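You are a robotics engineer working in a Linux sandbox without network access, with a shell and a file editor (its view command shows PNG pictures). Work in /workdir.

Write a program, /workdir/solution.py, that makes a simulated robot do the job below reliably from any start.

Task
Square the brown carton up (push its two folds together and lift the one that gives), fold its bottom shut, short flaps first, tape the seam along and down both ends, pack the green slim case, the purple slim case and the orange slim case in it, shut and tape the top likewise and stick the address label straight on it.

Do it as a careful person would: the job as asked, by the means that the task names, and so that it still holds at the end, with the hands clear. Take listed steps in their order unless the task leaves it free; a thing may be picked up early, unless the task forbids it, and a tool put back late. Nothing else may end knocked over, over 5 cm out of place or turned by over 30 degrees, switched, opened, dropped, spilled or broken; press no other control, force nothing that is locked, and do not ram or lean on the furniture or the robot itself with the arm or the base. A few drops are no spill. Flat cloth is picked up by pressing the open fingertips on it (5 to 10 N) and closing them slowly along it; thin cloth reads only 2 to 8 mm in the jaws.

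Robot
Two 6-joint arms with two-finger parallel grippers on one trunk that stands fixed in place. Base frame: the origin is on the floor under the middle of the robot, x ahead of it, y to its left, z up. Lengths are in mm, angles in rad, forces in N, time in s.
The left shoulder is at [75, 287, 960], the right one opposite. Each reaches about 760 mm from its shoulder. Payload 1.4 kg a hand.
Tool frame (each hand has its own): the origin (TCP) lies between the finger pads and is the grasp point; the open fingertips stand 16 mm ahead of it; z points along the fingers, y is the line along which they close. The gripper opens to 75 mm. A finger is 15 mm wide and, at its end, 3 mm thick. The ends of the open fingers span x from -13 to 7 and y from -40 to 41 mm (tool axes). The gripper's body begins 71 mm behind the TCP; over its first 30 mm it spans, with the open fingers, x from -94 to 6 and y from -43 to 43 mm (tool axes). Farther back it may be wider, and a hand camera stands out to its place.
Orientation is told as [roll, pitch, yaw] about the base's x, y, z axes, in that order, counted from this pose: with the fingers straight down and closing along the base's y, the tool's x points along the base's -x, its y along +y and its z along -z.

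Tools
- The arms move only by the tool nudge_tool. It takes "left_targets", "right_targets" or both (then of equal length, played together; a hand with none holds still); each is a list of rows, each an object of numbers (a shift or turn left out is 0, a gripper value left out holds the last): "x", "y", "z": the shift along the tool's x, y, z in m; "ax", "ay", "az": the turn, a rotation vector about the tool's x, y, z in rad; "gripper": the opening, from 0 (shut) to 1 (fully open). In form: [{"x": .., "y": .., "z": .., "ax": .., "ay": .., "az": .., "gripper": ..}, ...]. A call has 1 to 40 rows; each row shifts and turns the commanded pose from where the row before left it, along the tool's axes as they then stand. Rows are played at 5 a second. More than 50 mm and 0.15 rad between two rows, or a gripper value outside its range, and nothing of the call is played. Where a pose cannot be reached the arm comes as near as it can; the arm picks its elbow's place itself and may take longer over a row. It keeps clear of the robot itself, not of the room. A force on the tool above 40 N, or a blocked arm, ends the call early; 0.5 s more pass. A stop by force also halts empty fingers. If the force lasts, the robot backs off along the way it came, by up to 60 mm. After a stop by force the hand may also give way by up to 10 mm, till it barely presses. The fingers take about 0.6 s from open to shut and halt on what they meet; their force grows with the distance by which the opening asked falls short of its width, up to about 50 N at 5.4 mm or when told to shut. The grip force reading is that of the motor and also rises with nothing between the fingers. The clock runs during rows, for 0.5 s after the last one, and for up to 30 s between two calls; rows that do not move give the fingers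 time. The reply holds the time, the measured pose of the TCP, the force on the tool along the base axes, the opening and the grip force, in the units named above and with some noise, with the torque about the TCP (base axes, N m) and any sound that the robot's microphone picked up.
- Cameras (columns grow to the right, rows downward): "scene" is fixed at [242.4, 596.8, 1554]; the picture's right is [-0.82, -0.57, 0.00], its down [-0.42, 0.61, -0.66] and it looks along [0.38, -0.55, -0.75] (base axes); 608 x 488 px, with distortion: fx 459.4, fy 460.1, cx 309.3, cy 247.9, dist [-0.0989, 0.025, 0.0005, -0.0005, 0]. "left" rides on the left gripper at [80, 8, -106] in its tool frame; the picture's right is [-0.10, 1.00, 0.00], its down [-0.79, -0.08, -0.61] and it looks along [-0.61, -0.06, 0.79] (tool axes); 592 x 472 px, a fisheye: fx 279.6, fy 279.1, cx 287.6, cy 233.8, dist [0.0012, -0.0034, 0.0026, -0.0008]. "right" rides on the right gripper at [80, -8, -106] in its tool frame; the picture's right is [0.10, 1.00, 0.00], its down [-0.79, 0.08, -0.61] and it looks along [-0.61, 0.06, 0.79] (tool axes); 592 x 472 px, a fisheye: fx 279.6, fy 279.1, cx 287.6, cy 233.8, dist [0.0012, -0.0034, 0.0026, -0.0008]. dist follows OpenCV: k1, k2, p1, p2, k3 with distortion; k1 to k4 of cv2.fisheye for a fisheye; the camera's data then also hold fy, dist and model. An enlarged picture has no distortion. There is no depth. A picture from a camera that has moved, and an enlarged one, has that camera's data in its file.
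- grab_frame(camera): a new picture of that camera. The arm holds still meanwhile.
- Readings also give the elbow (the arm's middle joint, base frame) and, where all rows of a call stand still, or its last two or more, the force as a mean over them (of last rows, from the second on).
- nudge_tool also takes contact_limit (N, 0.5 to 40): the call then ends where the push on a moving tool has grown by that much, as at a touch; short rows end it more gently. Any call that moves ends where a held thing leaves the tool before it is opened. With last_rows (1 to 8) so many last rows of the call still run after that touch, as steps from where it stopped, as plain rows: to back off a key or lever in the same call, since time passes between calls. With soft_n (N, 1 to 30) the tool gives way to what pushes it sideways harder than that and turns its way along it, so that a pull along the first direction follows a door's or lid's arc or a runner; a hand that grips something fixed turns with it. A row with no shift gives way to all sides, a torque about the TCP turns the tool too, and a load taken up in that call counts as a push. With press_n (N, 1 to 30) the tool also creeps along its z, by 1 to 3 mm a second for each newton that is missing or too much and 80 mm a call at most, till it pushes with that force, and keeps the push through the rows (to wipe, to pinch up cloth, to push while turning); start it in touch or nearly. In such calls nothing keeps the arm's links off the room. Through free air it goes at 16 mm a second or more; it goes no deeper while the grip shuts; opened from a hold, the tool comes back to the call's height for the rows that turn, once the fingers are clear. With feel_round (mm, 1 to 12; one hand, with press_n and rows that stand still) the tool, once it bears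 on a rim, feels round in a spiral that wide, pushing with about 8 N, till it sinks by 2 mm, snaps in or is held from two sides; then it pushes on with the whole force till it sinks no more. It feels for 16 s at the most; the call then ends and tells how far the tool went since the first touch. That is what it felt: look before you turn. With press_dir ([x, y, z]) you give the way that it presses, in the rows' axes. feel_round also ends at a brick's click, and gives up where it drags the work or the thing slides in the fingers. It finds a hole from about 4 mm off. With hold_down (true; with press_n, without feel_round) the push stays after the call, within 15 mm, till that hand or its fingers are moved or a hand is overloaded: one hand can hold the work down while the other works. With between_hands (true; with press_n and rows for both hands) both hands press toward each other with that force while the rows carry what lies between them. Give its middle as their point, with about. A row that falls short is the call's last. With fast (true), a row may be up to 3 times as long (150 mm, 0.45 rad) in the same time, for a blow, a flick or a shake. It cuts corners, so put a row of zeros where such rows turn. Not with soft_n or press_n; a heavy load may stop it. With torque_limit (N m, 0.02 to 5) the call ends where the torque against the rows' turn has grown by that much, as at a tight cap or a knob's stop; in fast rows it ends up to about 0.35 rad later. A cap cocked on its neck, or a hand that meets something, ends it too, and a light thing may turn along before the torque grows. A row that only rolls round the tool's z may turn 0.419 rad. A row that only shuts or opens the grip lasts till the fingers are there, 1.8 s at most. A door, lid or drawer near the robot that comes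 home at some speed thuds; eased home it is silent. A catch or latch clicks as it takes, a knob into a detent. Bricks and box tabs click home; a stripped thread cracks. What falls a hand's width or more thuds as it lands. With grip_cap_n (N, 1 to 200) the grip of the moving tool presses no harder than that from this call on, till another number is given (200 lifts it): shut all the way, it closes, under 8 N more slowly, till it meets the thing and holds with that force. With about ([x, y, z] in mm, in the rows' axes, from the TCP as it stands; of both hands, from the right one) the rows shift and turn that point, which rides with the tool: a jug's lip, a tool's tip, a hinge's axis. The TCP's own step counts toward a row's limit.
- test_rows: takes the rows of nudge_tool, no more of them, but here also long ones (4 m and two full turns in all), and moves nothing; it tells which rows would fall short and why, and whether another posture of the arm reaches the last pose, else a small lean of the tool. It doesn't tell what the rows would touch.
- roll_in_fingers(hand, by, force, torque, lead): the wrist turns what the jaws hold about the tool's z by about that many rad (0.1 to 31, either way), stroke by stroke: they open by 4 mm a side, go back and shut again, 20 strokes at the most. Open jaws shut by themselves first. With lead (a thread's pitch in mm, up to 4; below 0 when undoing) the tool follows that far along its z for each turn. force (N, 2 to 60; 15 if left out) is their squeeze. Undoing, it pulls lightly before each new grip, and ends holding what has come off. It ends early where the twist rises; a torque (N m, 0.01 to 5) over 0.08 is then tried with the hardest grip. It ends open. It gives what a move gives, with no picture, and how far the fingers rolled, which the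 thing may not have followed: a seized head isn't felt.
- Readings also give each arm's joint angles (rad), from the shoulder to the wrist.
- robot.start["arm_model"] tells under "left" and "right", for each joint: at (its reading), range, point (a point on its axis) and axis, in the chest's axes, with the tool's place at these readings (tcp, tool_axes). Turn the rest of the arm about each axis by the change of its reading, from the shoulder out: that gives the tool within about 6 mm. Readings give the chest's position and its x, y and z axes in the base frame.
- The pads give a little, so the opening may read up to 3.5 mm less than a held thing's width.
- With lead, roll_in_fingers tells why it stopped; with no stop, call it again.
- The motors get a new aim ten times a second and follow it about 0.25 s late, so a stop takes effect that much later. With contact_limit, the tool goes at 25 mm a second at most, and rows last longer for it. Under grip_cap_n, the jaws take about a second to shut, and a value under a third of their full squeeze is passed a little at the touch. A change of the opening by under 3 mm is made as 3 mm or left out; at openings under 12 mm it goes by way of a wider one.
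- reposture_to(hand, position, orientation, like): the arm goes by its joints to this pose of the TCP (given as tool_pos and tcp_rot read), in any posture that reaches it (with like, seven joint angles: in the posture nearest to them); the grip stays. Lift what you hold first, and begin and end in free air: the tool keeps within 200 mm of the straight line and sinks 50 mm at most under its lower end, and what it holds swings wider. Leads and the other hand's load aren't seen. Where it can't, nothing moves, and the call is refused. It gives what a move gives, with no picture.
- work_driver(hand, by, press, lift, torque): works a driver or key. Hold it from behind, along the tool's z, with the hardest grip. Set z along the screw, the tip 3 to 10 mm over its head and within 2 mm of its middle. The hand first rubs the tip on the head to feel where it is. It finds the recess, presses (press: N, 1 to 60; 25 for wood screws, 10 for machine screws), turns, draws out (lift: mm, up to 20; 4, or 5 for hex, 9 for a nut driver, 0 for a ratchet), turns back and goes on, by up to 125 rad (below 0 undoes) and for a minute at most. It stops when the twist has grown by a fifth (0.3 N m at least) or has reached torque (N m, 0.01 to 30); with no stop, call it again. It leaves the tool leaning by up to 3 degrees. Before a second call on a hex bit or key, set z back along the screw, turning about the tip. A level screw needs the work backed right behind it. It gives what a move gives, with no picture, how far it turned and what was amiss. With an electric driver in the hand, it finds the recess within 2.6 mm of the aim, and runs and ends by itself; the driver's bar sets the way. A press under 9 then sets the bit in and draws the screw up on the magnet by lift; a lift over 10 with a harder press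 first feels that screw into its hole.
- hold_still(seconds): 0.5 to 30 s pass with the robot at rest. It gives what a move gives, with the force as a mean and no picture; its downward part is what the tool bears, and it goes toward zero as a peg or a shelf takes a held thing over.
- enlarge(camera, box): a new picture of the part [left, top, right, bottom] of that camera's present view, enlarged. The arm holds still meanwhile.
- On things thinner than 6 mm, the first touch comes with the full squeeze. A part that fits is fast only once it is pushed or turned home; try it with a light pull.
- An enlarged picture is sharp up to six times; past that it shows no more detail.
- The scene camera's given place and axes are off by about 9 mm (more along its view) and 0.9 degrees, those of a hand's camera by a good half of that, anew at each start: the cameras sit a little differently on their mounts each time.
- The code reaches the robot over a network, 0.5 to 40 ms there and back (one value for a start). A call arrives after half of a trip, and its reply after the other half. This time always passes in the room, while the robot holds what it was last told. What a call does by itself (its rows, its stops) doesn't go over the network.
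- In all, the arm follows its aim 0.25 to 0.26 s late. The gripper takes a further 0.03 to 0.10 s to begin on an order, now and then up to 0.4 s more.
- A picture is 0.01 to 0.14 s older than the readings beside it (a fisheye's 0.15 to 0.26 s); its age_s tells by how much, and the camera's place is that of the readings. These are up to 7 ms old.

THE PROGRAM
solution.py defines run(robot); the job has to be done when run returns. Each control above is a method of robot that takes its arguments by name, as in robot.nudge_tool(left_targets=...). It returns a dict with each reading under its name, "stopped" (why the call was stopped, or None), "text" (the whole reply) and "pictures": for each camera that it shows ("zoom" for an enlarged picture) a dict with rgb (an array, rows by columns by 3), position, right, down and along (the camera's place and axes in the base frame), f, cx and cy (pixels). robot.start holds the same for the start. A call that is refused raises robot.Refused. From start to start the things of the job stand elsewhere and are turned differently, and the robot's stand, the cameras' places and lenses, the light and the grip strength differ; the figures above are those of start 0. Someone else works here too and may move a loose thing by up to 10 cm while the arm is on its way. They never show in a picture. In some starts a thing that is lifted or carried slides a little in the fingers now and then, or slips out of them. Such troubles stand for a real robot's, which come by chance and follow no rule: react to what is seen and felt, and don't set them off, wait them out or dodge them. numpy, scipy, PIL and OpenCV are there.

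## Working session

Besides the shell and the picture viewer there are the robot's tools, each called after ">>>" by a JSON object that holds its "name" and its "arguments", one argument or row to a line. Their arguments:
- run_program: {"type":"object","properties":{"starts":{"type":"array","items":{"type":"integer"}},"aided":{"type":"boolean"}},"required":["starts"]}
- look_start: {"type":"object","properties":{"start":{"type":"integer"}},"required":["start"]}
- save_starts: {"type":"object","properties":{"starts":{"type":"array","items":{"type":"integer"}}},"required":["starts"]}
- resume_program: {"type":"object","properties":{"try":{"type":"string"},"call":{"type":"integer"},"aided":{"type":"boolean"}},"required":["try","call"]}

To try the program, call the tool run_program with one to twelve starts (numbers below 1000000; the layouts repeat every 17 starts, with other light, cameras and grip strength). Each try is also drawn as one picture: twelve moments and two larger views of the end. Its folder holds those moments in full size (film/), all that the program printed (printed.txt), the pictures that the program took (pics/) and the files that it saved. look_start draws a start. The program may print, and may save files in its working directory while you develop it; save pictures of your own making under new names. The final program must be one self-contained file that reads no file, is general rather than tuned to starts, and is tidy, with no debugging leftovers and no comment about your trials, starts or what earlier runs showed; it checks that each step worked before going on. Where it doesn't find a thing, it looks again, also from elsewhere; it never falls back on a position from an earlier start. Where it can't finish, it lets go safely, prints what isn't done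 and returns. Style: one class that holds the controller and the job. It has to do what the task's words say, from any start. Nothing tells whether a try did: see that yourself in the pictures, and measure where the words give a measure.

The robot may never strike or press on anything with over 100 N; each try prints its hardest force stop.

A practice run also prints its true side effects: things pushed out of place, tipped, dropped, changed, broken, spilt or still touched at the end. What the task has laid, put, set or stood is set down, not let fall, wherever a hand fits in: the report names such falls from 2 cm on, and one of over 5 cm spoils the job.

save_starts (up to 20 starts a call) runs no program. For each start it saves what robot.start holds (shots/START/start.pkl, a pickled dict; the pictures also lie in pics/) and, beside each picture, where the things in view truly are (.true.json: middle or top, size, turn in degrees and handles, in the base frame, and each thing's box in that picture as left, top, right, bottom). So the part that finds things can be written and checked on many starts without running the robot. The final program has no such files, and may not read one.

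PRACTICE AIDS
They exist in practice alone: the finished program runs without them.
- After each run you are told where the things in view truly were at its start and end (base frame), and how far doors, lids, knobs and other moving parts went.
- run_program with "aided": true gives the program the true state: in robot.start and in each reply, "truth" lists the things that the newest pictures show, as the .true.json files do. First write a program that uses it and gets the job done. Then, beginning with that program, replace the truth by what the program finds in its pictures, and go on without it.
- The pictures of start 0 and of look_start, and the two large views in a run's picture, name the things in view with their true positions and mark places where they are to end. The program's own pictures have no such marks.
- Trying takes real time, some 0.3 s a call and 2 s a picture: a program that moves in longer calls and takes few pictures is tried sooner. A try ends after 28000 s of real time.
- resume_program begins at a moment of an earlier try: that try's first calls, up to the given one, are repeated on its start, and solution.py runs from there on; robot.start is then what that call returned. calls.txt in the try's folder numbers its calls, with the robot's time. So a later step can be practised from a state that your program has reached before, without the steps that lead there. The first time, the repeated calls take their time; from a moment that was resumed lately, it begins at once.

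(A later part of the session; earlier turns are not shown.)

```bash
cd /workdir; cat src/4_motion.py; cat src/92_job.py; cat dev/h.py
```

```text
class CartonJob:
    """The controller of both arms and the job that it does."""

    def __init__(self, robot):
        self.robot = robot
        self.reading = dict(robot.start)
        self.sounds = []
        self.errors = dict(zip(CAMERAS, np.zeros(SPREAD.shape)))
        self.greys, self.places, self.twists = {}, {}, {}
        self.table, self.work, self.packing, self.room, self.gun_home = TABLE, None, None, None, None
        self.roller_at, self.aside, self.lane, self.packed, self.labelled = ROLLER, 0., 0., {}, False
        self.held, self.screens = dict.fromkeys(HANDS), []
        self.sent, self.lead, self.aim, self.wanted = {}, {}, {}, {}
        self.stand_still()

    @staticmethod
    def require(condition, trouble):
        if not condition:
            raise RuntimeError(trouble)

    # ---- Moving the arms ----

    def call(self, control, **arguments):
        try:
            reply = getattr(self.robot, control)(**arguments)
        except self.robot.Refused as refusal:
            raise RuntimeError(f'{control} was refused: {refusal}') from None
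        self.reading.update({name: value for name, value in reply.items() if name != 'pictures'})
        self.sounds += [line for line in reply['text'].split('\n') if line.startswith('heard')]
        return reply

    def motors(self, hand):
        return np.delete(self.reading[hand + '_joint angles'], 2)

    def joints(self, hand):
        """The joints' true angles."""
        q = self.motors(hand)
        return q + self.errors[hand][:6] + flex(hand, q, self.sent[hand] - q)

    def point(self, hand, at=None):
        p, R = forward(hand, self.joints(hand))
        return p + R @ (self.aim[hand].at if at is None else at)

    def opening(self, hand):
        return self.reading[hand + '_grip_width']

    def stand_still(self):
        """Takes the arms' present places as their aims, as the robot does after a stop."""
        for hand in HANDS:
            self.sent[hand], self.lead[hand] = self.motors(hand), np.zeros(6)
            self.aim_here(hand)

    def aim_here(self, hand, force=ZERO):
        self.wanted[hand] = self.joints(hand)
        p, R = forward(hand, self.wanted[hand])
        self.aim[hand] = Aim(p + R @ TIP, R, TIP, force)

    def lag_for(self, hand, q, aim):
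        """The servo lag that bears the hand's load and makes the aim's force."""
        weight, centre = WEIGHTS.get(self.held[hand], (0., ZERO))
        torque = jacobian(hand, q, aim.at)[:3].T @ aim.force + weight * jacobian(hand, q, centre)[2]
        return torque / STIFFNESS

    def joint_range(self, hand):
        return LOW + self.errors[hand][:6] + .04, HIGH + self.errors[hand][:6] - .04

    def slack(self, hand, aim):
        """How far (rad) an aim keeps inside the joints' ranges, or its camera (per 200 mm) from the robot's stand."""
        q = inverse(hand, aim.p - aim.R @ aim.at, aim.R)
        low, high = self.joint_range(hand)
        x, y, z = aim.p + aim.R @ (vec(85, 0, -126) - aim.at)
        stand = min(max(x - 190, z - 880), max(np.hypot(x - 60, abs(y) - 300) - 105, z - 1030))
        return min((q - low).min(), (high - q).min(), stand / 200)

    def clearance(self, hand, aim, *names, **places):
        """How far the arm at this aim keeps from these things, where they lie or at the places given."""
        parts = robot_parts(hand, inverse(hand, aim.p - aim.R @ aim.at, aim.R), aim.grip or 0)
        points = np.vstack([(part + part[:, None]).reshape(-1, 3) / 2 for part in parts])
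        places.update({name: self.places[name] for name in names})
        local = {name: (points - place[:3]) @ turn(UP, place[3]) for name, place in places.items()}
        return min(np.maximum(low - local[name], local[name] - high).max(1).min() for name in places for low, high in BOXES[name])

    def roomiest(self, hand, aims, enough=.15):
        """The first aim with enough slack, or else the one with the most."""
        return max(aims, key=lambda aim: min(self.slack(hand, aim), enough))

    def solve(self, hand, aim, near):
        """True joint angles for an aim. Where the joints run out, the tool's axes give way before its point does."""
        q = inverse(hand, aim.p - aim.R @ aim.at, aim.R)
        low, high = self.joint_range(hand)
        if (q > low).all() and (q < high).all():
            return q
        q, weights = np.clip(near, low, high), vec(1, 1, 1, .03, .03, .03)
        for _ in range(30):
            p, R = forward(hand, q)
            miss = np.r_[(aim.p - p - R @ aim.at) / 1000, rotvec(aim.R @ R.T)] * weights
            system = np.vstack([jacobian(hand, q, aim.at) * weights[:, None], .01 * np.eye(6)])
            bounds = np.maximum(low - q, -.2), np.minimum(high - q, .2)
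            step = lsq_linear(system, np.r_[miss, np.zeros(6)], bounds, 'bvls').x
            q = q + step
            if abs(step).max() < 5e-4:
                break
        return q

    def command_for(self, hand, q, aim):
        """Motor angles that bring the joints to q against friction, load and the aim's force."""
        self.lead[hand] = np.clip(self.lead[hand] + 12 * (q - self.wanted[hand]), np.minimum(FRICTION_DOWN, self.lead[hand]),
                                  np.maximum(FRICTION_UP, self.lead[hand]))
        self.wanted[hand] = q
        lag = self.lead[hand] + self.lag_for(hand, q, aim)
        return np.clip(q - self.errors[hand][:6] - flex(hand, q, lag) + lag, LOW + .003, HIGH - .003)

    def leg(self, ends, step, swing, by_joints):
        """The motor angles of each hand on its way to its next aim."""
        starts, count = {}, 1
        for hand, end in ends.items():
            old, q = self.aim[hand], self.wanted[hand]
            start = Aim(old.p + old.R @ (end.at - old.at), old.R, end.at, old.force)
            spin = rotvec(start.R.T @ end.R)
            travel = self.solve(hand, end, np.clip(inverse(hand, end.p - end.R @ end.at, end.R), LOW, HIGH)) - q if by_joints else 0
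            starts[hand] = start, spin, q, travel
            count = max(count, length(end.p - start.p) / step, length(end.force - start.force) / 4,
                        np.degrees(max(length(spin), np.abs(travel).max())) / swing)
        count = int(np.ceil(count - 1e-6))
        for share in np.arange(1, count + 1) / count:
            row = {}
            for hand, (start, spin, q, travel) in starts.items():
                end = self.aim[hand] = ends[hand]
                aim = Aim(start.p + share * (end.p - start.p), start.R @ matrix(share * spin), end.at,
                          start.force + share * (end.force - start.force))
                q = q + share * travel if by_joints else self.solve(hand, aim, self.wanted[hand])
                row[hand] = self.command_for(hand, q, aim), end.grip
            yield row

    def rows_to(self, targets):
        """Rows for nudge_tool that lead to these motor angles, each within the tool's limits."""
        count = 1
        while True:
            rows = {hand: [] for hand in targets}
            for hand, (q, grip) in targets.items():
                poses = [forward(hand, angles) for angles in np.linspace(self.sent[hand], q, count + 1)]
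                for (p0, R0), (p1, R1) in zip(poses, poses[1:]):
                    rows[hand].append(np.r_[R0.T @ (p1 - p0) / 1000, rotvec(R0.T @ R1)].round(9))
            if all(length(row[:3]) < .049 and length(row[3:]) < .148 for hand in rows for row in rows[hand]):
                break
            count += 1
        for hand, (q, grip) in targets.items():
            self.sent[hand] = q
            opening = {} if grip is None else {'gripper': float(np.clip(grip / 75, 0, 1))}
            rows[hand] = [dict(zip(('x', 'y', 'z', 'ax', 'ay', 'az'), row.tolist()), **opening) for row in rows[hand]]
        return rows

    def move(self, left=None, right=None, step=25, swing=6, rest=1, by_joints=False, again=True, **options):
        """Takes each hand through its aim or list of aims, `step` mm and `swing` degrees a row at most."""
        ways = {hand: [way] if isinstance(way, Aim) else list(way) for hand, way in zip(HANDS, (left, right)) if way}
        rows = {hand: [] for hand in ways}
        for i in range(max(map(len, ways.values()))):
            for targets in self.leg({hand: way[min(i, len(way) - 1)] for hand, way in ways.items()}, step, swing, by_joints):
                for hand, more in self.rows_to(targets).items():
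                    rows[hand] += more
        rows = {hand: rows[hand] + [{'x': 0.}] * rest for hand in rows}
        for first in range(0, len(next(iter(rows.values()))), 40):
            reply = self.call('nudge_tool', **{hand + '_targets': rows[hand][first:first + 40] for hand in rows}, **options)
            if reply['stopped']:
                self.stand_still()
                raise RuntimeError(f"the arms were stopped: {reply['stopped']}")
            if 'out of reach' in reply['text']:
                self.regain_command(*ways)
                miss = max(length(self.point(hand, way[-1].at) - way[-1].p) for hand, way in ways.items())
                self.require(miss < (70 if again else 25), 'an arm could not reach its place')
                if again:
                    self.move(**{hand: way[-1] for hand, way in ways.items()}, step=step, rest=rest, again=False, **options)
                return

    def regain_command(self, *hands):
        """Orders the arms to where they stand, so that their command is known again after rows that fell short."""
        for hand in hands:
            self.sent[hand], self.lead[hand] = self.motors(hand), np.zeros(6)
            self.call('reposture_to', hand=hand, position=list(self.reading[hand + '_tool_pos']),
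                      orientation=list(self.reading[hand + '_tcp_rot']), like=list(self.reading[hand + '_joint angles']))
            self.aim_here(hand)

    def go(self, hand, *aims, **options):
        self.move(**{hand: aims}, **options)

    def together(self, *stages, **options):
        """Moves through stages that each hold an aim for both hands."""
        self.move(**{hand: [stage[hand] for stage in stages] for hand in stages[0]}, **options)

    def grip(self, hands, opening, cap=200):
        self.move(**{hand: shifted(self.aim[hand], grip=opening) for hand in hands}, rest=5, grip_cap_n=cap)

    def settle(self, *hands, within=1.2):
        """Corrects what friction has left of the way to the aims, and learns each joint's lag either way as it does."""
        ways, opposite = {hand: np.sign(self.lead[hand]) * (abs(self.lead[hand]) > .004) for hand in hands}, {}
        for turns in range(7):
            off = [hand for hand in hands if length(self.point(hand) - self.aim[hand].p) > within + 2 * (turns > 3)]
            if not off:
                return
            for hand in off:
                miss = self.wanted[hand] - self.joints(hand)
                lag, way = self.lead[hand] + miss, np.where(abs(miss) < .002, ways[hand], np.sign(miss))
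                guess = np.clip(lag + .85 * np.sign(miss) * (FRICTION_UP - FRICTION_DOWN), .7 * FRICTION_DOWN, .7 * FRICTION_UP)
                known = opposite.setdefault(hand, np.full(6, np.nan))
                lead = np.where(way == ways[hand], lag, np.where(np.isnan(known), guess, known))
                opposite[hand], ways[hand] = np.where(way * ways[hand] < 0, lag, known), way
                self.lead[hand] = np.clip(np.where(abs(miss) < .002, self.lead[hand], lead), 2.2 * FRICTION_DOWN, 2.2 * FRICTION_UP)
            self.move(**{hand: shifted(self.aim[hand]) for hand in off})

    def has_arrived(self, hand, within=7):
        """Whether nothing has held the hand off its aim or above it."""
        miss = self.point(hand) - self.aim[hand].p
        return length(np.maximum(miss, (-np.inf, -np.inf, 0))) < within

    def straddle(self, hand, above, down, thing):
        """Lowers the open fingers round a thing; where one of them lands on it, tries a little to either side."""
        for aside in (0, 6, -6):
            for aim in above, down:
                self.go(hand, shifted(aim, aside * aim.R[:, 1], grip=aim.grip), step=12 if aim is down else 25)
                self.settle(hand, within=2.3)
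            if self.has_arrived(hand):
                return
        raise RuntimeError(f'the hand did not get down round the {thing}')

    def push(self, hand):
        """The force at the aim's point that the arm exerts beyond friction and load."""
        q, aim = self.motors(hand), self.aim[hand]
        lag = self.sent[hand] - q - self.lead[hand] - self.lag_for(hand, q, aim._replace(force=ZERO))
        J = jacobian(hand, q, aim.at)[:3]
        return np.linalg.solve(J @ (J.T / STIFFNESS[:, None]), J @ lag)

    def touch(self, aims, way, force, search=24):
        """Moves each hand on from its aim along `way` till it is held back, and presses there with `force`."""
        going = dict(aims)
        for depth in range(4, search + 1, 5):
            self.move(**{hand: shifted(aim, way * depth) for hand, aim in going.items()}, step=8)
            going = {hand: aim for hand, aim in going.items() if (self.aim[hand].p - self.point(hand)) @ way < 3.5}
            if not going:
                break
        self.require(not going, 'a hand did not meet what it reached for')
        self.move(**{hand: shifted(aim, way * ((self.point(hand) - aim.p) @ way), force=aim.force + way * force)
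                     for hand, aim in aims.items()})

    def posture(self, hand, degrees, grip=0):
        return Aim(*forward(hand, np.radians(degrees)), ZERO, grip=grip)

    def park(self, *hands, grip=0):
        self.move(**{hand: self.posture(hand, SURVEY[hand][0], grip) for hand in hands}, by_joints=True)
        self.regain_command(*hands)

    # ---- Calibration ----

    def look(self, camera):
        """A new picture with the camera's true place and axes."""
        shot = dict(self.call('grab_frame', camera=camera)['pictures'][camera], camera=camera, table=self.greys.get(camera))
        shot['arms'] = {hand: (self.joints(hand), self.opening(hand)) for hand in HANDS}
        poses = {hand: forward(hand, self.joints(hand)) for hand in HANDS}
        shot['screens'] = [part @ R.T + p for hand, (p, R) in poses.items() for part in HELD.get(self.held[hand], ())]
        place, axes = shot['position'], np.column_stack([shot['right'], shot['down'], shot['along']])
        if camera in HANDS:
            p, R = self.reading[camera + '_tool_pos'], self.reading[camera + '_tcp_rot']
            R = Rotation.from_euler('xyz', R).as_matrix() @ FINGERS_DOWN
            place, axes = R.T @ (place - p), R.T @ axes
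            shot['angles'] = self.joints(camera) - self.errors[camera][:6]
        shot['mount'] = place, Rotation.from_matrix(axes).as_matrix()
        return self.placed(shot, self.errors[camera])

    @staticmethod
    def placed(shot, error):
        p, R = forward(shot['camera'], shot['angles'] + error[:6]) if 'angles' in shot else (ZERO, np.eye(3))
< truncated lines 273-290 >
...     picture, landmark, ray = sightings(shots)
        camera = np.array([CAMERAS.index(shot['camera']) for shot in shots])
        angle = np.arccos(ray[:, 2]) + 1e-9
        free = np.flatnonzero(SPREAD)

        def errors(x):
            return np.bincount(free, x * SPREAD.flat[free], SPREAD.size).reshape(SPREAD.shape)

        def misses(x, weights):
            error = errors(x)
            views = [self.placed(shot, error[c]) for shot, c in zip(shots, camera)]
            wide = angle * (1 + error[camera[picture], 12])
            local = np.column_stack([ray[:, :2] * (np.sin(wide) / np.sin(angle))[:, None], np.cos(wide)])
            directions = (np.array([view['axes'] for view in views])[picture] @ local[:, :, None])[:, :, 0]
            return ray_misses(np.array([view['place'] for view in views])[picture], directions, landmark, weights ** 2)

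        def residuals(x, weights, scale):
            return np.r_[(misses(x, weights) * weights[:, None]).ravel() / (5 * scale), x]

        x, weights = np.zeros(len(free)), np.ones(len(ray))
        for scale in np.geomspace(.04, .002, 12):
            for _ in range(3):
                miss = np.linalg.norm(misses(x, weights), axis=1)
                weights = 1 / (1 + (miss / (2 * scale)) ** 2)
            now = residuals(x, weights, scale)
            J = np.array([residuals(x + 1e-3 * nudge, weights, scale) - now for nudge in np.eye(len(x))]).T * 1e3
            x = x - np.linalg.solve(J.T @ J, J.T @ now)
        self.require(np.median(miss) < .005, 'the cameras could not be calibrated')
        self.errors = dict(zip(CAMERAS, errors(x)))
        for hand in HANDS:
            self.aim_here(hand)
        self.greys = {camera: table_colour(self.look(camera)) for camera in CAMERAS}

    # ---- The job ----

    def let_go(self):
        """Sets down or releases what the hands hold, and takes them clear."""
        self.call('hold_still', seconds=1)
        for hand in HANDS:
            if self.opening(hand) < 12 and self.held[hand] != 'address label':
                self.held[hand] = None
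        ways = {hand: [Aim(self.point(hand), self.aim[hand].R, self.aim[hand].at,
                           grip=None if self.held[hand] else self.opening(hand) + 12)] for hand in HANDS}
        upright = self.held['left'] and self.aim['left'].R[2, 0] < -.4
        if self.held['left']:
            rise = np.clip(self.box()[0][2] + 150 - self.point('left', ROLLER)[2], 0, 200 if upright else 40)
            aside = upright * max(110 - self.on_carton('left')[1], 0) * self.box()[2]
            ways['left'] += [shifted(ways['left'][0], by) for by in (rise * UP, rise * UP + aside)]
        self.move(**ways, step=15, rest=4)
        if 'carton' in self.places and tuple(self.places['carton'][4:7]) == (90, 0, 0):
            self.leave_carton()
        if self.held['left']:
            self.retreat('right')
            self.park('right')
            if upright:
                self.go('left', *self.gun_aside())
            self.regain_command('left')
            self.lay_gun_down()
        self.retreat('right')
        self.retreat('left')
        self.park('left')
        if self.held['right'] in CASES:
            self.put_case_back(self.held['right'])
        elif self.held['right']:
            self.put_label_back()
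        self.held['right'] = None
        self.park('right')

    def attempt(self, step, tries=4):
        """Does a step, and after each trouble lets go and begins it anew. Tells whether it got done."""
        for _ in range(tries):
            try:
                step()
                return True
            except TROUBLES as trouble:
                print(f'Trouble: {trouble}.')
            for _ in range(3):
                try:
                    self.let_go()
                    break
                except TROUBLES as trouble:
                    print(f'Trouble in letting go: {trouble}.')
        return False

    def steps(self):
        return {'calibrating the cameras': self.calibrate, 'finding the things': self.take_stock,
                'squaring the carton up': self.set_up, 'shutting and taping the bottom': self.seal,
                'turning the carton over': self.set_upright, 'packing the cases': self.pack,
                'shutting and taping the top': self.seal, 'sticking the label on': self.label}

    def run(self):
        undone = self.steps()
        for name, step in self.steps().items():
            if not self.attempt(step):
                break
            del undone[name]
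        if self.gun_home is not None and not self.attempt(lambda: self.slide_gun(self.gun_home)):
            undone['putting the tape gun back'] = None
        print('Not done: ' + ', '.join(undone) + '.' if undone else 'The carton is packed, taped and labelled.')


def run(robot):
    CartonJob(robot).run()
"""dev harness: logging, pictures, truth, checkpoints"""
import sys,os,pickle,copy,inspect,time,traceback
sys.path[:0]=['/workdir','/workdir/dev']
_src=''.join(open(f).read() for f in sorted(__import__('glob').glob('/workdir/src/[0-9]*.py')))
open('core_used.py','w').write(_src); sys.path.insert(0,os.getcwd()); sys.dont_write_bytecode=True
from core_used import *
np.set_printoptions(precision=1,suppress=True,linewidth=200)
def I(v): return str(np.round(np.asarray(v,float)).astype(int).tolist()).replace(' ','')
SKIP=('robot','lf','tf')
class Dev(CartonJob):
    def __init__(s,robot,resume=None):
        s.n=0; s.lf=open('log.txt','w'); s.tf=open('trace.txt','w'); s.truth={}; s.fresh={}
        CartonJob.__init__(s,robot); s.note(robot.start)
        if resume:
            t,c=resume; d=pickle.load(open(f'/workdir/runs/{t}/ck{c}.pk','rb')); s.__dict__.update(d); s.reading.update({k:v for k,v in robot.start.items() if k!='pictures'})
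            for f in d.get('extra',{}): pass
    def note(s,r):
        if r.get('truth') is not None:
            s.fresh={t['name']:t for t in r['truth']}; s.truth.update(s.fresh)
    def log(s,*a): print(*a,file=s.lf,flush=True); print('==',*a,file=s.tf,flush=True)
    def ck(s,tag=''):
        pickle.dump({k:v for k,v in s.__dict__.items() if k not in SKIP},open(f'ck{s.n}.pk','wb')); s.log('CK',s.n,tag,'t%.0f'%s.reading['clock'])
    def call(s,control,**k):
        r=CartonJob.call(s,control,**k); s.n+=1; s.note(r)
        if control=='nudge_tool' and s.held['left']:
            o=[]
            for h in HANDS:
                (p,R),(p2,R2)=forward(h,s.sent[h]),forward(h,s.motors(h)); o+=[I(p-p2),'%.0f %.2f'%(length(p-p2),length(rotvec(R@R2.T))),'F',s.reading[h+'_force'],'%.1f'%length(vec(*s.reading[h+'_force']))]
            print('      lag',s.n,len(k.get('left_targets',[])),*o,'STOP' if r['stopped'] else '',file=s.tf)
        for l in r['text'].split('\n'):
            if not l.startswith(('clock','stops so','left_','right_','chest','left joints','right joints')) and l.strip() and control!='grab_frame': (s.log if not l.startswith('heard') else lambda *a:print(*a,file=s.tf))('  #%d>>'%s.n,l[:170])
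        return r
    def where(s):
        return '<'.join(f'{f.function}:{f.lineno}' for f in inspect.stack(0)[2:6] if f.function not in('go','together','move','grip','run','<module>','look','where'))[:60]
    def move(s,left=None,right=None,**k):
        try: CartonJob.move(s,left,right,**k)
        finally:
            for h,w in zip(HANDS,(left,right)):
                if w:
                    a=s.aim[h]; R=forward(h,s.joints(h))[1]
                    print(f"#{s.n} t{s.reading['clock']:.0f} {s.where()} {h[0]} p{I(s.point(h))} e{I(s.point(h)-a.p)} r{I(np.degrees(rotvec(R@a.R.T)))} F{I(s.push(h))} g{s.opening(h):.0f} m{s.slack(h,a):.2f}",file=s.tf,flush=True)
    def look(s,camera,name=None):
        shot=CartonJob.look(s,camera); nm=f'p{s.n:03d}_{name or camera}'
        if not getattr(s,'nopics',0):
            cv2.imwrite(nm+'.png',shot['rgb'][:,:,::-1]); pickle.dump(dict(shot,truth=s.fresh,where=s.where()),open(nm+'.pkl','wb'))
        return shot
    def T(s,name=''): return s.truth[('brown carton '+name).strip()]
    def flaps(s,end='bottom'): return ' '.join('%s%.0f'%(n[0],s.truth.get(f'brown carton {n} {end} flap',{'now':-99})['now']) for n in('left','right','front','back'))+' sq%.0f'%s.T('left wall')['now']
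    def spot(s,name,shots,near=None):
        p=CartonJob.spot(s,name,shots,near); tn={'flat carton':'brown carton','tape gun':'red tape gun'}.get(name,name.replace(' case',' slim case')); t=s.truth.get(tn); o=''
        if t and p is not None:
            c=vec(*t['centre']); yaw=t['yaw']
            if name=='flat carton': c=c+turn(UP,yaw)@vec(85,0,0)
            if name=='tape gun': c=c+turn(UP,yaw)@vec(-91,-16,0)
            if name in('flat carton','address label'): yaw+=90
            o='d'+I([*(p[:2]-c[:2]),(p[3]-yaw+90)%180-90])
        print('spot',name,None if p is None else I(p),o,'q%.2f'%QL[-1],file=s.tf if p is not None else s.lf,flush=True); return p
    def match(s,shape,g,*a,**k):
        p=CartonJob.match(s,shape,g,*a,**k); print('follow#%d'%s.n,shape.__name__,None if p is None else I(p),'q',np.round(QL[-len(g):],2).tolist(),'l',np.round(LL[-len(g):],2).tolist(),s.tru(),file=s.tf if p is not None or 'lies_open' in s.where() else s.lf,flush=True); return p
    def tru(s):
        try:
            f,k,l,r=(vec(*s.T(n)['centre']) for n in('','back wall','left wall','right wall')); c=(f+k+l+r)/4; v=f-k; v*=np.sign(v[1])
            return 'TRUE '+I([*c,heading(v)-90])+' B '+s.flaps()+' T '+s.flaps('top')[:-5]
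        except KeyError: return 'TRUE ?'
import core_used as _C
QL=[0];LL=[0]; _fit,_lo=_C.fit,_C.leftover
def _f(*a,**k):
    r=_fit(*a,**k); QL.append(float(r[1])); return r
def _l(*a,**k):
    r=_lo(*a,**k); LL.append(float(r)); return r
_C.fit,_C.leftover=_f,_l
def steps(s,*names):
    for n in names:
        getattr(s,n)(); s.ck(n+' '+s.tru())
def go(robot,fn,resume=None,cls=Dev):
    s=cls(robot,resume)
    try: fn(s)
    except Exception as e: s.log('EXC',repr(e),[f'{f.name}:{f.lineno}' for f in traceback.extract_tb(e.__traceback__)[1:]]); print('EXC',repr(e)[:150])
def auto(robot,plan,redo=0,cls=Dev):
    """plan: list of step names or callables; a resumed run goes on after the step of its checkpoint"""
    import glob
    res=None
    if robot.start['clock']>1:
        c=[]
        for f in sorted(glob.glob('/workdir/runs/*/ck*.pk'))[::-1][:400]:
            try: d=pickle.load(open(f,'rb')); r=d['reading']
            except Exception: continue
            c.append((abs(r['clock']-robot.start['clock'])/10+sum(length(vec(*r[h+'_tool_pos'])-robot.start[h+'_tool_pos']) for h in HANDS),len(c),f,d['n']))
        e,_,f,n=min(c); res=f.split('/')[-2],n
    def main(s):
        if res: s.log('resumed',res,'%.2f'%e)
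        k=plan.count(0)
        for i,st in list(enumerate(plan))[k:]:
            s.nopics=st=='calibrate'
            if isinstance(st,str): n,*a=st.split(':'); getattr(s,n)(*a)
            else: st(s)
            s.stage=i+1; s.ck((st if isinstance(st,str) else st.__name__)+' '+s.tru())
    go(robot,main,res,cls)
def _fo(s,hand,flap,a,b,_f=CartonJob.fold_on):
    try: _f(s,hand,flap,a,b)
    finally:
        if s.truth: s.note(s.call('grab_frame',camera='scene')); print('   ',flap,b,'tw',s.twists[flap],s.tru(),file=s.tf)
Dev.fold_on=_fo
def _ro(s,aim,n,f,_f=CartonJob.roll):
    k=len(s.sounds); r=_f(s,aim,n,f); c,u,v=s.box(); B=np.c_[u,v,UP]
    snd=[x[7:] for x in s.sounds[k:]]
    print('    roll',I((s.point('left')-c-52.5*UP)@B),I(s.push('left')@B),I((s.point('right')-c-52.5*UP)@B),snd,troller(s) if s.truth and DEEP[0] and (DEEP[0]>1 or n[2]<.5 or s.on_carton('left')[0]>80) else '',file=s.tf); return r
DEEP=[0]
def troller(s):
    s.note(s.call('grab_frame',camera='scene')); t=s.fresh.get('red tape gun')
    if not t or 'centre' not in t: return '?'
    try:
        z=forward('left',s.joints('left'))[1][:,2]; a=unit(vec(*t['centre'])-t['handles'][0]); b=unit(cross(z,a)); x=a*cos(9.7)+b*sin(9.7); y=cross(z,x); p=vec(*t['centre'])+141.5*x+50.5*y
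        f,k,l,r=(vec(*s.T(n)['centre']) for n in('','back wall','left wall','right wall')); c=(f+k+l+r)/4; v=unit(f-k); v*=np.sign(v[1]); u=unit(l-r); u*=np.sign(u[0]); w=cross(u,v)
        return 'T'+I((p-c-52.5*w)@np.c_[u,v,w])+' tilt%.0f'%np.degrees(u[2])
    except Exception as e: return repr(e)
Dev.roll=_ro
def inhand(s):
    if not s.truth: return
    s.looks(('scene','left')); t=s.fresh.get('red tape gun')
    if t:
        p,R=forward('left',s.joints('left')); s.log('gun centre',I((vec(*t['centre'])-p)@R),'(45,-16,0) handle',[I((vec(*h)-p)@R) for h in t.get('handles',[])],'(-46,0,0) w',s.opening('left'))
def unfold(s,shot,name):
    m,u,v=s.box(); top=m+52.5*UP; o=[]
    for c,a,hl in((top-113.5*u-50*UP,UP,50),(top,u,114),(top+113.5*u-50*UP,-UP,50)):
        g=plane(c,a,v,hl,88,1); o.append(np.dstack([sample(shot,shot['rgb'][:,:,k].astype(np.float32),g) for k in(2,1,0)]))
    cv2.imwrite(name+'.png',np.hstack(o).astype(np.uint8))
def chk(s):
    s.find_carton((90,90,90,90)); m,u,v=s.box(); top=m+52.5*UP
    unfold(s,s.look('scene'),'u0')
    a=Aim(top+135*u+100*v+20*UP,leaned(u+.5*v,10*v)); s.go('left',shifted(a,60*UP),by_joints=True); s.go('left',a,rest=2); unfold(s,s.look('left'),'u1'); s.retreat('left'); s.park('left')
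    a=Aim(top-125*u-100*v+20*UP,leaned(-u-.5*v,-10*v)); s.go('right',shifted(a,60*UP),by_joints=True); s.go('right',a,rest=2); unfold(s,s.look('right'),'u2'); s.retreat('right'); s.park('right')

def _cg(s,_f=CartonJob.check_gun):
    try: _f(s)
    finally: print('    gun',np.round(s.roller_at-ROLLER,1),'q%.2f'%QL[-1],file=s.tf)
Dev.check_gun=_cg

def _w(name,ck=True):
    f=getattr(Dev,name)
    def g(s,*a,**k):
        s.nopics=name=='calibrate'
        try: r=f(s,*a,**k)
        except RuntimeError as e:
            if not getattr(e,'seen',0): e.seen=1; s.log('ERR #%d'%s.n,e,[f'{x.name}:{x.lineno}' for x in traceback.extract_tb(e.__traceback__)[1:] if x.name not in('g','require')],s.tru())
            raise
        if ck: s.ck(name+('' if r is None else '='+str(r))+' '+s.tru())
        else: print('--',name,r,file=s.tf)
        return r
    setattr(Dev,name,g)
for _n in 'calibrate set_up seal set_upright pack label let_go'.split(): _w(_n)
for _n in 'take_stock drag_flat square stand_up carry shove draw_case slide_gun fold_short_flaps hold_seam tape_near_end tape_seam tape_far_end lay_gun_down check_tape turn_over look_inside take_case put_case take_label lay_label label_is_on tape_is_up'.split(): _w(_n,False)
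def full(robot,first=0,pre=None,last=99):
    """the whole job, or from step `first` of a resumed run"""
    def job(s):
        if pre: pre(s)
        st=s.steps(); s.steps=lambda:dict(list(st.items())[first:last]); 
        try: s.run()
        finally: del s.steps
    auto(robot,[job] if not first else [0,job])
SKIP=SKIP+('steps',)
def _lf(s,_f=CartonJob.label_in_fingers):
    r=_f(s); print('    label in fingers',np.round(r,1),'q%.2f'%QL[-1],file=s.tf); return r
Dev.label_in_fingers=_lf
```

```bash
cd /workdir; ls runs/124_start97/pics | grep png | awk -F_ '$1>=510 && $1<=560' | tr '\n' ' '; sed -n 486,500p runs/124_start97/calls.txt | cut -c1-400; cat runs/124_start97/printed.txt
```

```text
510_left.png 511_right.png 512_scene.png 513_left.png 514_right.png 515_scene.png 517_left.png 518_right.png 519_scene.png 526_scene.png 527_left.png 539_left.png 540_right.png 541_scene.png 544_right.png 547_left.png 548_right.png 549_scene.png 552_left.png 553_right.png 554_scene.png 556_left.png 557_right.png 558_scene.png 560_left.png 486 739.5 s nudge_tool
487 740.8 s nudge_tool
488 743.5 s nudge_tool
489 745.5 s nudge_tool
490 749.4 s nudge_tool
491 752.0 s nudge_tool
492 752.0 s grab_frame
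493 752.0 s grab_frame
494 755.3 s nudge_tool
495 757.9 s nudge_tool
496 759.4 s hold_still
497 760.9 s nudge_tool
498 763.7 s nudge_tool
499 765.2 s nudge_tool
500 766.3 s nudge_tool
Trouble: the arms were stopped: stopped in row 6 (right hand): the held thing left the tool; the commanded pose is now the measured one.
Trouble: the purple case was not found.
Trouble: the purple case was not found.
Trouble: the purple case was not found.
Not done: packing the cases, shutting and taping the top, sticking the label on.
```

```bash
cd /workdir; ls runs/124_start100/pics | grep png | awk -F_ '$1>=500' | tr '\n' ' '; cat runs/124_start100/printed.txt; cat dev/mont.py; cat src/2_shapes.py | head -150
```

```text
500_right.png 501_scene.png 502_left.png 503_right.png 504_scene.png 505_left.png 506_right.png 507_scene.png 509_left.png 510_right.png 511_scene.png 520_left.png 521_right.png 522_scene.png 523_left.png 524_right.png 525_scene.png 526_left.png 527_right.png 528_scene.png 530_left.png 531_right.png 532_scene.png 542_scene.png 543_left.png 554_right.png 557_left.png 558_right.png 559_scene.png 560_left.png 561_right.png 562_scene.png 563_left.png 564_right.png 565_scene.png 567_left.png 568_right.png 569_scene.png 576_scene.png 577_left.png 589_right.png 598_right.png 601_left.png 602_right.png 603_scene.png 604_left.png 605_right.png 606_scene.png 607_left.png 608_right.png 609_scene.png 610_left.png 611_right.png 612_scene.png 614_left.png 615_right.png 616_scene.png 630_left.png 631_right.png 632_scene.png 633_left.png 634_right.png 635_scene.png 637_left.png 638_right.png 639_scene.png 650_left.png 651_right.png 652_scene.png 653_left.png 654_right.png 655_scene.png 656_left.png 657_right.png 658_scene.png 659_left.png 660_right.png 661_scene.png 663_left.png 664_right.png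 665_scene.png 677_left.png 678_right.png 679_scene.png 680_left.png 681_right.png 682_scene.png 683_left.png 684_right.png 685_scene.png 687_left.png 688_right.png 689_scene.png 697_left.png 698_right.png 699_scene.png 700_left.png 701_right.png 702_scene.png 703_left.png 704_right.png 705_scene.png 707_left.png 708_right.png 709_scene.png 722_left.png 723_right.png 724_scene.png 725_left.png 726_right.png 727_scene.png 729_left.png 730_right.png 731_scene.png 739_scene.png 740_left.png 762_left.png 763_right.png 764_scene.png 765_left.png 766_right.png 767_scene.png 769_left.png 770_right.png 771_scene.png 782_left.png 783_right.png 784_scene.png 785_left.png 786_right.png 787_scene.png 789_left.png 790_right.png 791_scene.png 793_left.png 794_right.png 795_scene.png 806_left.png 807_right.png 808_scene.png 809_left.png 810_right.png 811_scene.png 813_left.png 814_right.png 815_scene.png 826_left.png 827_right.png 828_scene.png 829_scene.png 830_left.png 832_scene.png 833_left.png 846_left.png 847_right.png 848_scene.png Trouble: the orange case stuck in the fingers.
Trouble: a hand missed its flap.
Trouble: a hand missed its flap.
Trouble: a hand missed its flap.
Not done: packing the cases, shutting and taping the top, sticking the label on.
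import sys,cv2,numpy as np
out=sys.argv[1]; cols=int(sys.argv[2]); w=int(sys.argv[3]); fs=sys.argv[4:]
ims=[]
h=int(w*0.8)
for f in fs:
    im=cv2.imread(f); s=min(w/im.shape[1],h/im.shape[0]); im=cv2.resize(im,None,fx=s,fy=s,interpolation=cv2.INTER_AREA if s<1 else cv2.INTER_CUBIC)
    c=np.zeros((h,w,3),np.uint8); c[:im.shape[0],:im.shape[1]]=im[:h,:w]
    cv2.putText(c,f.split('/')[-1][:-4],(5,16),0,0.5,(0,255,255),1); ims.append(c)
while len(ims)%cols: ims.append(ims[0]*0)
cv2.imwrite(out,np.vstack([np.hstack(ims[i:i+cols]) for i in range(0,len(ims),cols)]))


def ramp(values, zero, one):
    return np.clip((values - zero) / (one - zero), 0, 1)


def table_colour(shot):
    """The commonest colourless shade on the table in this picture."""
    where = project(shot, block(np.arange(360, 640, 8), np.arange(-380, 580, 8), (TABLE,))).round().astype(int)
    where = where[((where >= 0) & (where < shot['rgb'].shape[1::-1])).all(1)]
    where = where[~hidden(shot, 5)[where[:, 1], where[:, 0]]]
    colours = np.log(cv2.blur(shot['rgb'], (3, 3))[where[:, 1], where[:, 0]] + 3.)
    colours = colours[colours[:, 1] > np.percentile(colours[:, 1], 80) - .45]
    warmth = colours[:, 0] - colours[:, 2]
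    return np.median(colours[warmth < np.percentile(warmth, 15) + .12], 0)


def likeness(shot, kind):
    """Per pixel: 1 where it has the colour of `kind`, -1 where it has not, 0 where the picture cannot tell."""
    raw = cv2.GaussianBlur(shot['rgb'].astype(np.float32), (0, 0), .8)
    red, green, blue = np.moveaxis(np.log(raw + 3) - shot['table'], 2, 0)
    a, b = red - green, green - blue
    lit = ramp(np.maximum(red, green), -1.5, -1.1)
    if kind == 'card':
        match = (2 * ramp(b, .07, .23) * ramp(a, -.05, .05) - 1) * ramp(a, .6, .5) * lit
    elif kind == 'red':
        match = 2 * ramp(a - b, .2, .45) * ramp(a, .25, .45) * ramp(b, -.25, -.15) * lit - 1
    elif kind == 'orange':
        match = 2 * ramp(a, .3, .5) * ramp(a - .6 * b, .1, .25) * ramp(b, .15, .3) - 1
    elif kind == 'green':
        match = 2 * ramp(a, -.08, -.22) * ramp(green, -.1, -.3) - 1
    elif kind == 'purple':
        match = 2 * ramp(b, -.1, -.3) * ramp(a, 0, .08) - 1
    elif kind == 'dark':
        match = ramp(np.maximum(red, green), -.15, -.4)
    else:
        white = ramp(blue, .12, .32) * ramp(abs(b), .25, .15)
        match = 2 * cv2.morphologyEx(white, cv2.MORPH_CLOSE, np.ones((7, 7))) - 1
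    return (match * ~hidden(shot, 3) * (raw.max(2) > 6)).astype(np.float32)


def sample(shot, image, points):
    """The image's values at a grid of points in the room; 0 outside the picture."""
    ahead = (points - shot['place']) @ shot['axes'][:, 2] > .3 * np.linalg.norm(points - shot['place'], axis=-1)
    return cv2.remap(image, project(shot, points).astype(np.float32), None, cv2.INTER_LINEAR) * ahead.astype(np.float32)


def plane(centre, u, v, half_u, half_v, step):
    a, b = np.meshgrid(np.arange(-half_u, half_u + 1, step), np.arange(-half_v, half_v + 1, step))
    return centre + a[..., None] * u + b[..., None] * v


def sweep(shots, kind, size, centre, reach):
    """Middle and heading of the level rectangle near `centre` that best shows the colour, with none of it around.

    What is white has to be framed by the dark feeder as well.
    """
    maps = [likeness(shot, kind) for shot in shots]
    frames = [(kind == 'white') * likeness(shot, 'dark') / 2 - np.maximum(image, 0) for shot, image in zip(shots, maps)]
    inner, outer = (tuple(side // 4 + rim | 1 for side in size) for rim in (0, 10))
    best = []
    for angle in range(-90, 90, 6):
        grid = plane(centre, *turn(UP, angle)[:, :2].T, reach, reach, 4)
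        votes, frame = (sum(sample(shot, image, grid) for shot, image in zip(shots, images)) for images in (maps, frames))
        within, around = (cv2.boxFilter(frame, -1, box, normalize=False) for box in (inner, outer))
        score = cv2.blur(votes, inner) + (around - within) / (np.prod(outer) - np.prod(inner))
        score[(grid[..., 0] < 190) & (abs(grid[..., 1]) < 480)] = -9
        best.append((score.max(), *grid.reshape(-1, 3)[score.argmax()], angle))
    return np.array(max(best)[1:])


def window(shot, kind, centre, radius):
    """The colour's likeness as a lens without distortion would see it round `centre`, and that lens."""
    ahead = unit(centre - shot['place'])
    right = unit(cross(shot['axes'][:, 1], ahead))
    axes = np.column_stack([right, cross(ahead, right), ahead])
    distance = max(length(centre - shot['place']), .7 * radius)
    grid = plane(shot['place'] + distance * ahead, right, axes[:, 1], radius, radius, radius / 200)[:401, :401]
    return sample(shot, likeness(shot, kind), grid), shot['place'], axes, 200 * distance / radius


def outline(view, parts):
    image, place, axes, focal = view
    mask = np.zeros(image.shape, np.uint8)
    for part in parts:
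        local = (part - place) @ axes
        corners = 200 + focal * local[:, :2] / np.maximum(local[:, 2:], 20)
        cv2.fillConvexPoly(mask, cv2.convexHull((16 * corners).astype(np.int32)), 1, cv2.LINE_8, 4)
    return mask


def fit(shots, kind, shape, start, steps, radius):
    """The values near `start` for which the convex parts of shape(*values) best cover the colour in all pictures.

    Also gives the share of the shape that shows the colour, from -1 to 1, in the pictures that see it.
    """
    views = [window(shot, kind, np.vstack(shape(*start)).mean(0), radius) for shot in shots]

    def score(values):
        parts = shape(*values)
        return sum(np.vdot(view[0], outline(view, parts)) for view in views)

    values, best = np.array(start, float), score(start)
    for scale in .5 ** np.arange(6):
        for _ in range(12):
            before = values
            for step in np.diag(steps)[np.nonzero(steps)] * scale:
                for trial in (values + step, values - step):
                    if (found := score(trial)) > best + 30 * scale:
                        values, best = trial, found
                        break
            if values is before:
                break
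    masks = [outline(view, shape(*values)) for view in views]
    seen = sum(np.vdot(abs(view[0]), mask) for view, mask in zip(views, masks))
    return values, best / max(seen, .25 * max(mask.sum() for mask in masks), 1)


def lying(points, x, y, z, angle):
    """Points of a thing's own frame, for that thing at this place and heading."""
    return points @ turn(UP, angle).T + vec(x, y, z)


def axes_of(place):
    """A thing's origin, and the level directions along and across its heading."""
    return vec(*place[:3]), *turn(UP, place[3])[:, :2].T


def disc(x, y, radius, zs):
    return np.array([(x + radius * cos(t), y + radius * sin(t), z) for t in range(0, 360, 20) for z in zs])


def carton_panels(centre, u, v, w, upper=(0, 0, 0, 0), lower=(0, 0, 0, 0)):
    """Walls and flaps of the carton, whose axis is w; the flaps' angles are those at +u, -u, +v and -v."""
    panels = []
    walls = ((u, 113, v, 88, 47), (-u, 113, v, 88, 47), (v, 88, u, 113, 50.5), (-v, 88, u, 113, 50.5))
    for (out, away, along, half, high), *angles in zip(walls, upper, lower):
        edge = centre + out * away + np.outer((-1, 1), along) * half
        hinge = centre + out * away + np.outer((-1, 1), along) * (half - 9)
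        panels.append(np.vstack([edge + w * high, edge - w * high]))
        for end, angle in zip((w, -w), angles):
            panels.append(np.vstack([hinge + end * high, hinge + end * (high + 86 * cos(angle)) - out * 86 * sin(angle)]))
    return panels


def flat_shape(*place):
    return [lying(block((-135.5, 135.5), (-194, 194), (1, 10)), *place)]


def tube_shape(x, y, z, angle, lower, lean, left, right):
```

```bash
cd /workdir; P=runs/124_start97/pics; python3 dev/mont.py /tmp/a.png 3 600 $P/519_scene.png $P/526_scene.png $P/527_left.png $P/539_left.png $P/541_scene.png $P/544_right.png; P=runs/124_start100/pics; python3 dev/mont.py /tmp/b.png 3 600 $P/554_right.png $P/576_scene.png $P/577_left.png $P/589_right.png $P/598_right.png $P/603_scene.png; grep -n . runs/124_start100/calls.txt | sed -n 500,600p | awk '{print $1,$2,$4}' | tr '\n' ';'
```

```text
500:500 744.5 nudge_tool;501:501 745.5 nudge_tool;502:502 746.8 nudge_tool;503:503 747.7 nudge_tool;504:504 750.5 nudge_tool;505:505 752.4 nudge_tool;506:506 756.5 nudge_tool;507:507 759.1 nudge_tool;508:508 759.1 grab_frame;509:509 759.1 grab_frame;510:510 762.1 nudge_tool;511:511 763.0 nudge_tool;512:512 765.2 nudge_tool;513:513 767.5 nudge_tool;514:514 769.0 nudge_tool;515:515 770.8 nudge_tool;516:516 774.7 nudge_tool;517:517 776.5 nudge_tool;518:518 777.8 nudge_tool;519:519 779.1 nudge_tool;520:520 779.1 grab_frame;521:521 783.0 nudge_tool;522:522 783.7 reposture_to;523:523 783.7 grab_frame;524:524 783.8 grab_frame;525:525 783.8 grab_frame;526:526 784.5 grab_frame;527:527 784.5 grab_frame;528:528 784.5 grab_frame;529:529 785.0 grab_frame;530:530 785.0 grab_frame;531:531 785.0 grab_frame;532:532 788.9 nudge_tool;533:533 789.0 grab_frame;534:534 789.0 grab_frame;535:535 789.0 grab_frame;536:536 791.2 nudge_tool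;537:537 792.6 nudge_tool;538:538 795.6 nudge_tool;539:539 797.5 nudge_tool;540:540 799.7 nudge_tool;541:541 802.2 nudge_tool;542:542 802.2 grab_frame;543:543 802.2 grab_frame;544:544 805.2 nudge_tool;545:545 807.4 nudge_tool;546:546 808.3 nudge_tool;547:547 809.2 nudge_tool;548:548 811.6 nudge_tool;549:549 813.1 nudge_tool;550:550 814.8 nudge_tool;551:551 818.8 nudge_tool;552:552 820.5 nudge_tool;553:553 821.6 nudge_tool;554:554 822.9 nudge_tool;555:555 823.0 grab_frame;556:556 826.1 nudge_tool;557:557 827.0 nudge_tool;558:558 828.8 nudge_tool;559:559 830.9 nudge_tool;560:560 832.8 nudge_tool;561:561 836.8 nudge_tool;562:562 837.9 nudge_tool;563:563 839.2 nudge_tool;564:564 839.3 grab_frame;565:565 843.3 nudge_tool;566:566 844.1 reposture_to;567:567 844.1 grab_frame;568:568 844.1 grab_frame;569:569 844.1 grab_frame;570:570 845.0 grab_frame;571:571 845.0 grab_frame;572:572 845.0 grab_frame;573:573 845.5 grab_frame;574:574 845.5 grab_frame;575:575 845.6 grab_frame;576:576 846.0 grab_frame;577:577 846.0 grab_frame;578:578 846.0 grab_frame;579:579 851.1 nudge_tool;580:580 851.1 grab_frame;581:581 851.1 grab_frame;582:582 851.2 grab_frame;583:583 853.5 nudge_tool;584:584 857.7 nudge_tool;585:585 860.4 nudge_tool;586:586 861.4 nudge_tool;587:587 862.3 nudge_tool;588:588 863.2 nudge_tool;589:589 864.3 nudge_tool;590:590 866.3 nudge_tool;591:591 868.4 nudge_tool;592:592 870.5 nudge_tool;593:593 874.9 nudge_tool;594:594 875.6 reposture_to;595:595 876.4 reposture_to;596:596 876.4 grab_frame;597:597 876.4 grab_frame;598:598 876.4 grab_frame;599:599 876.8 grab_frame;600:600 876.8 grab_frame;
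```

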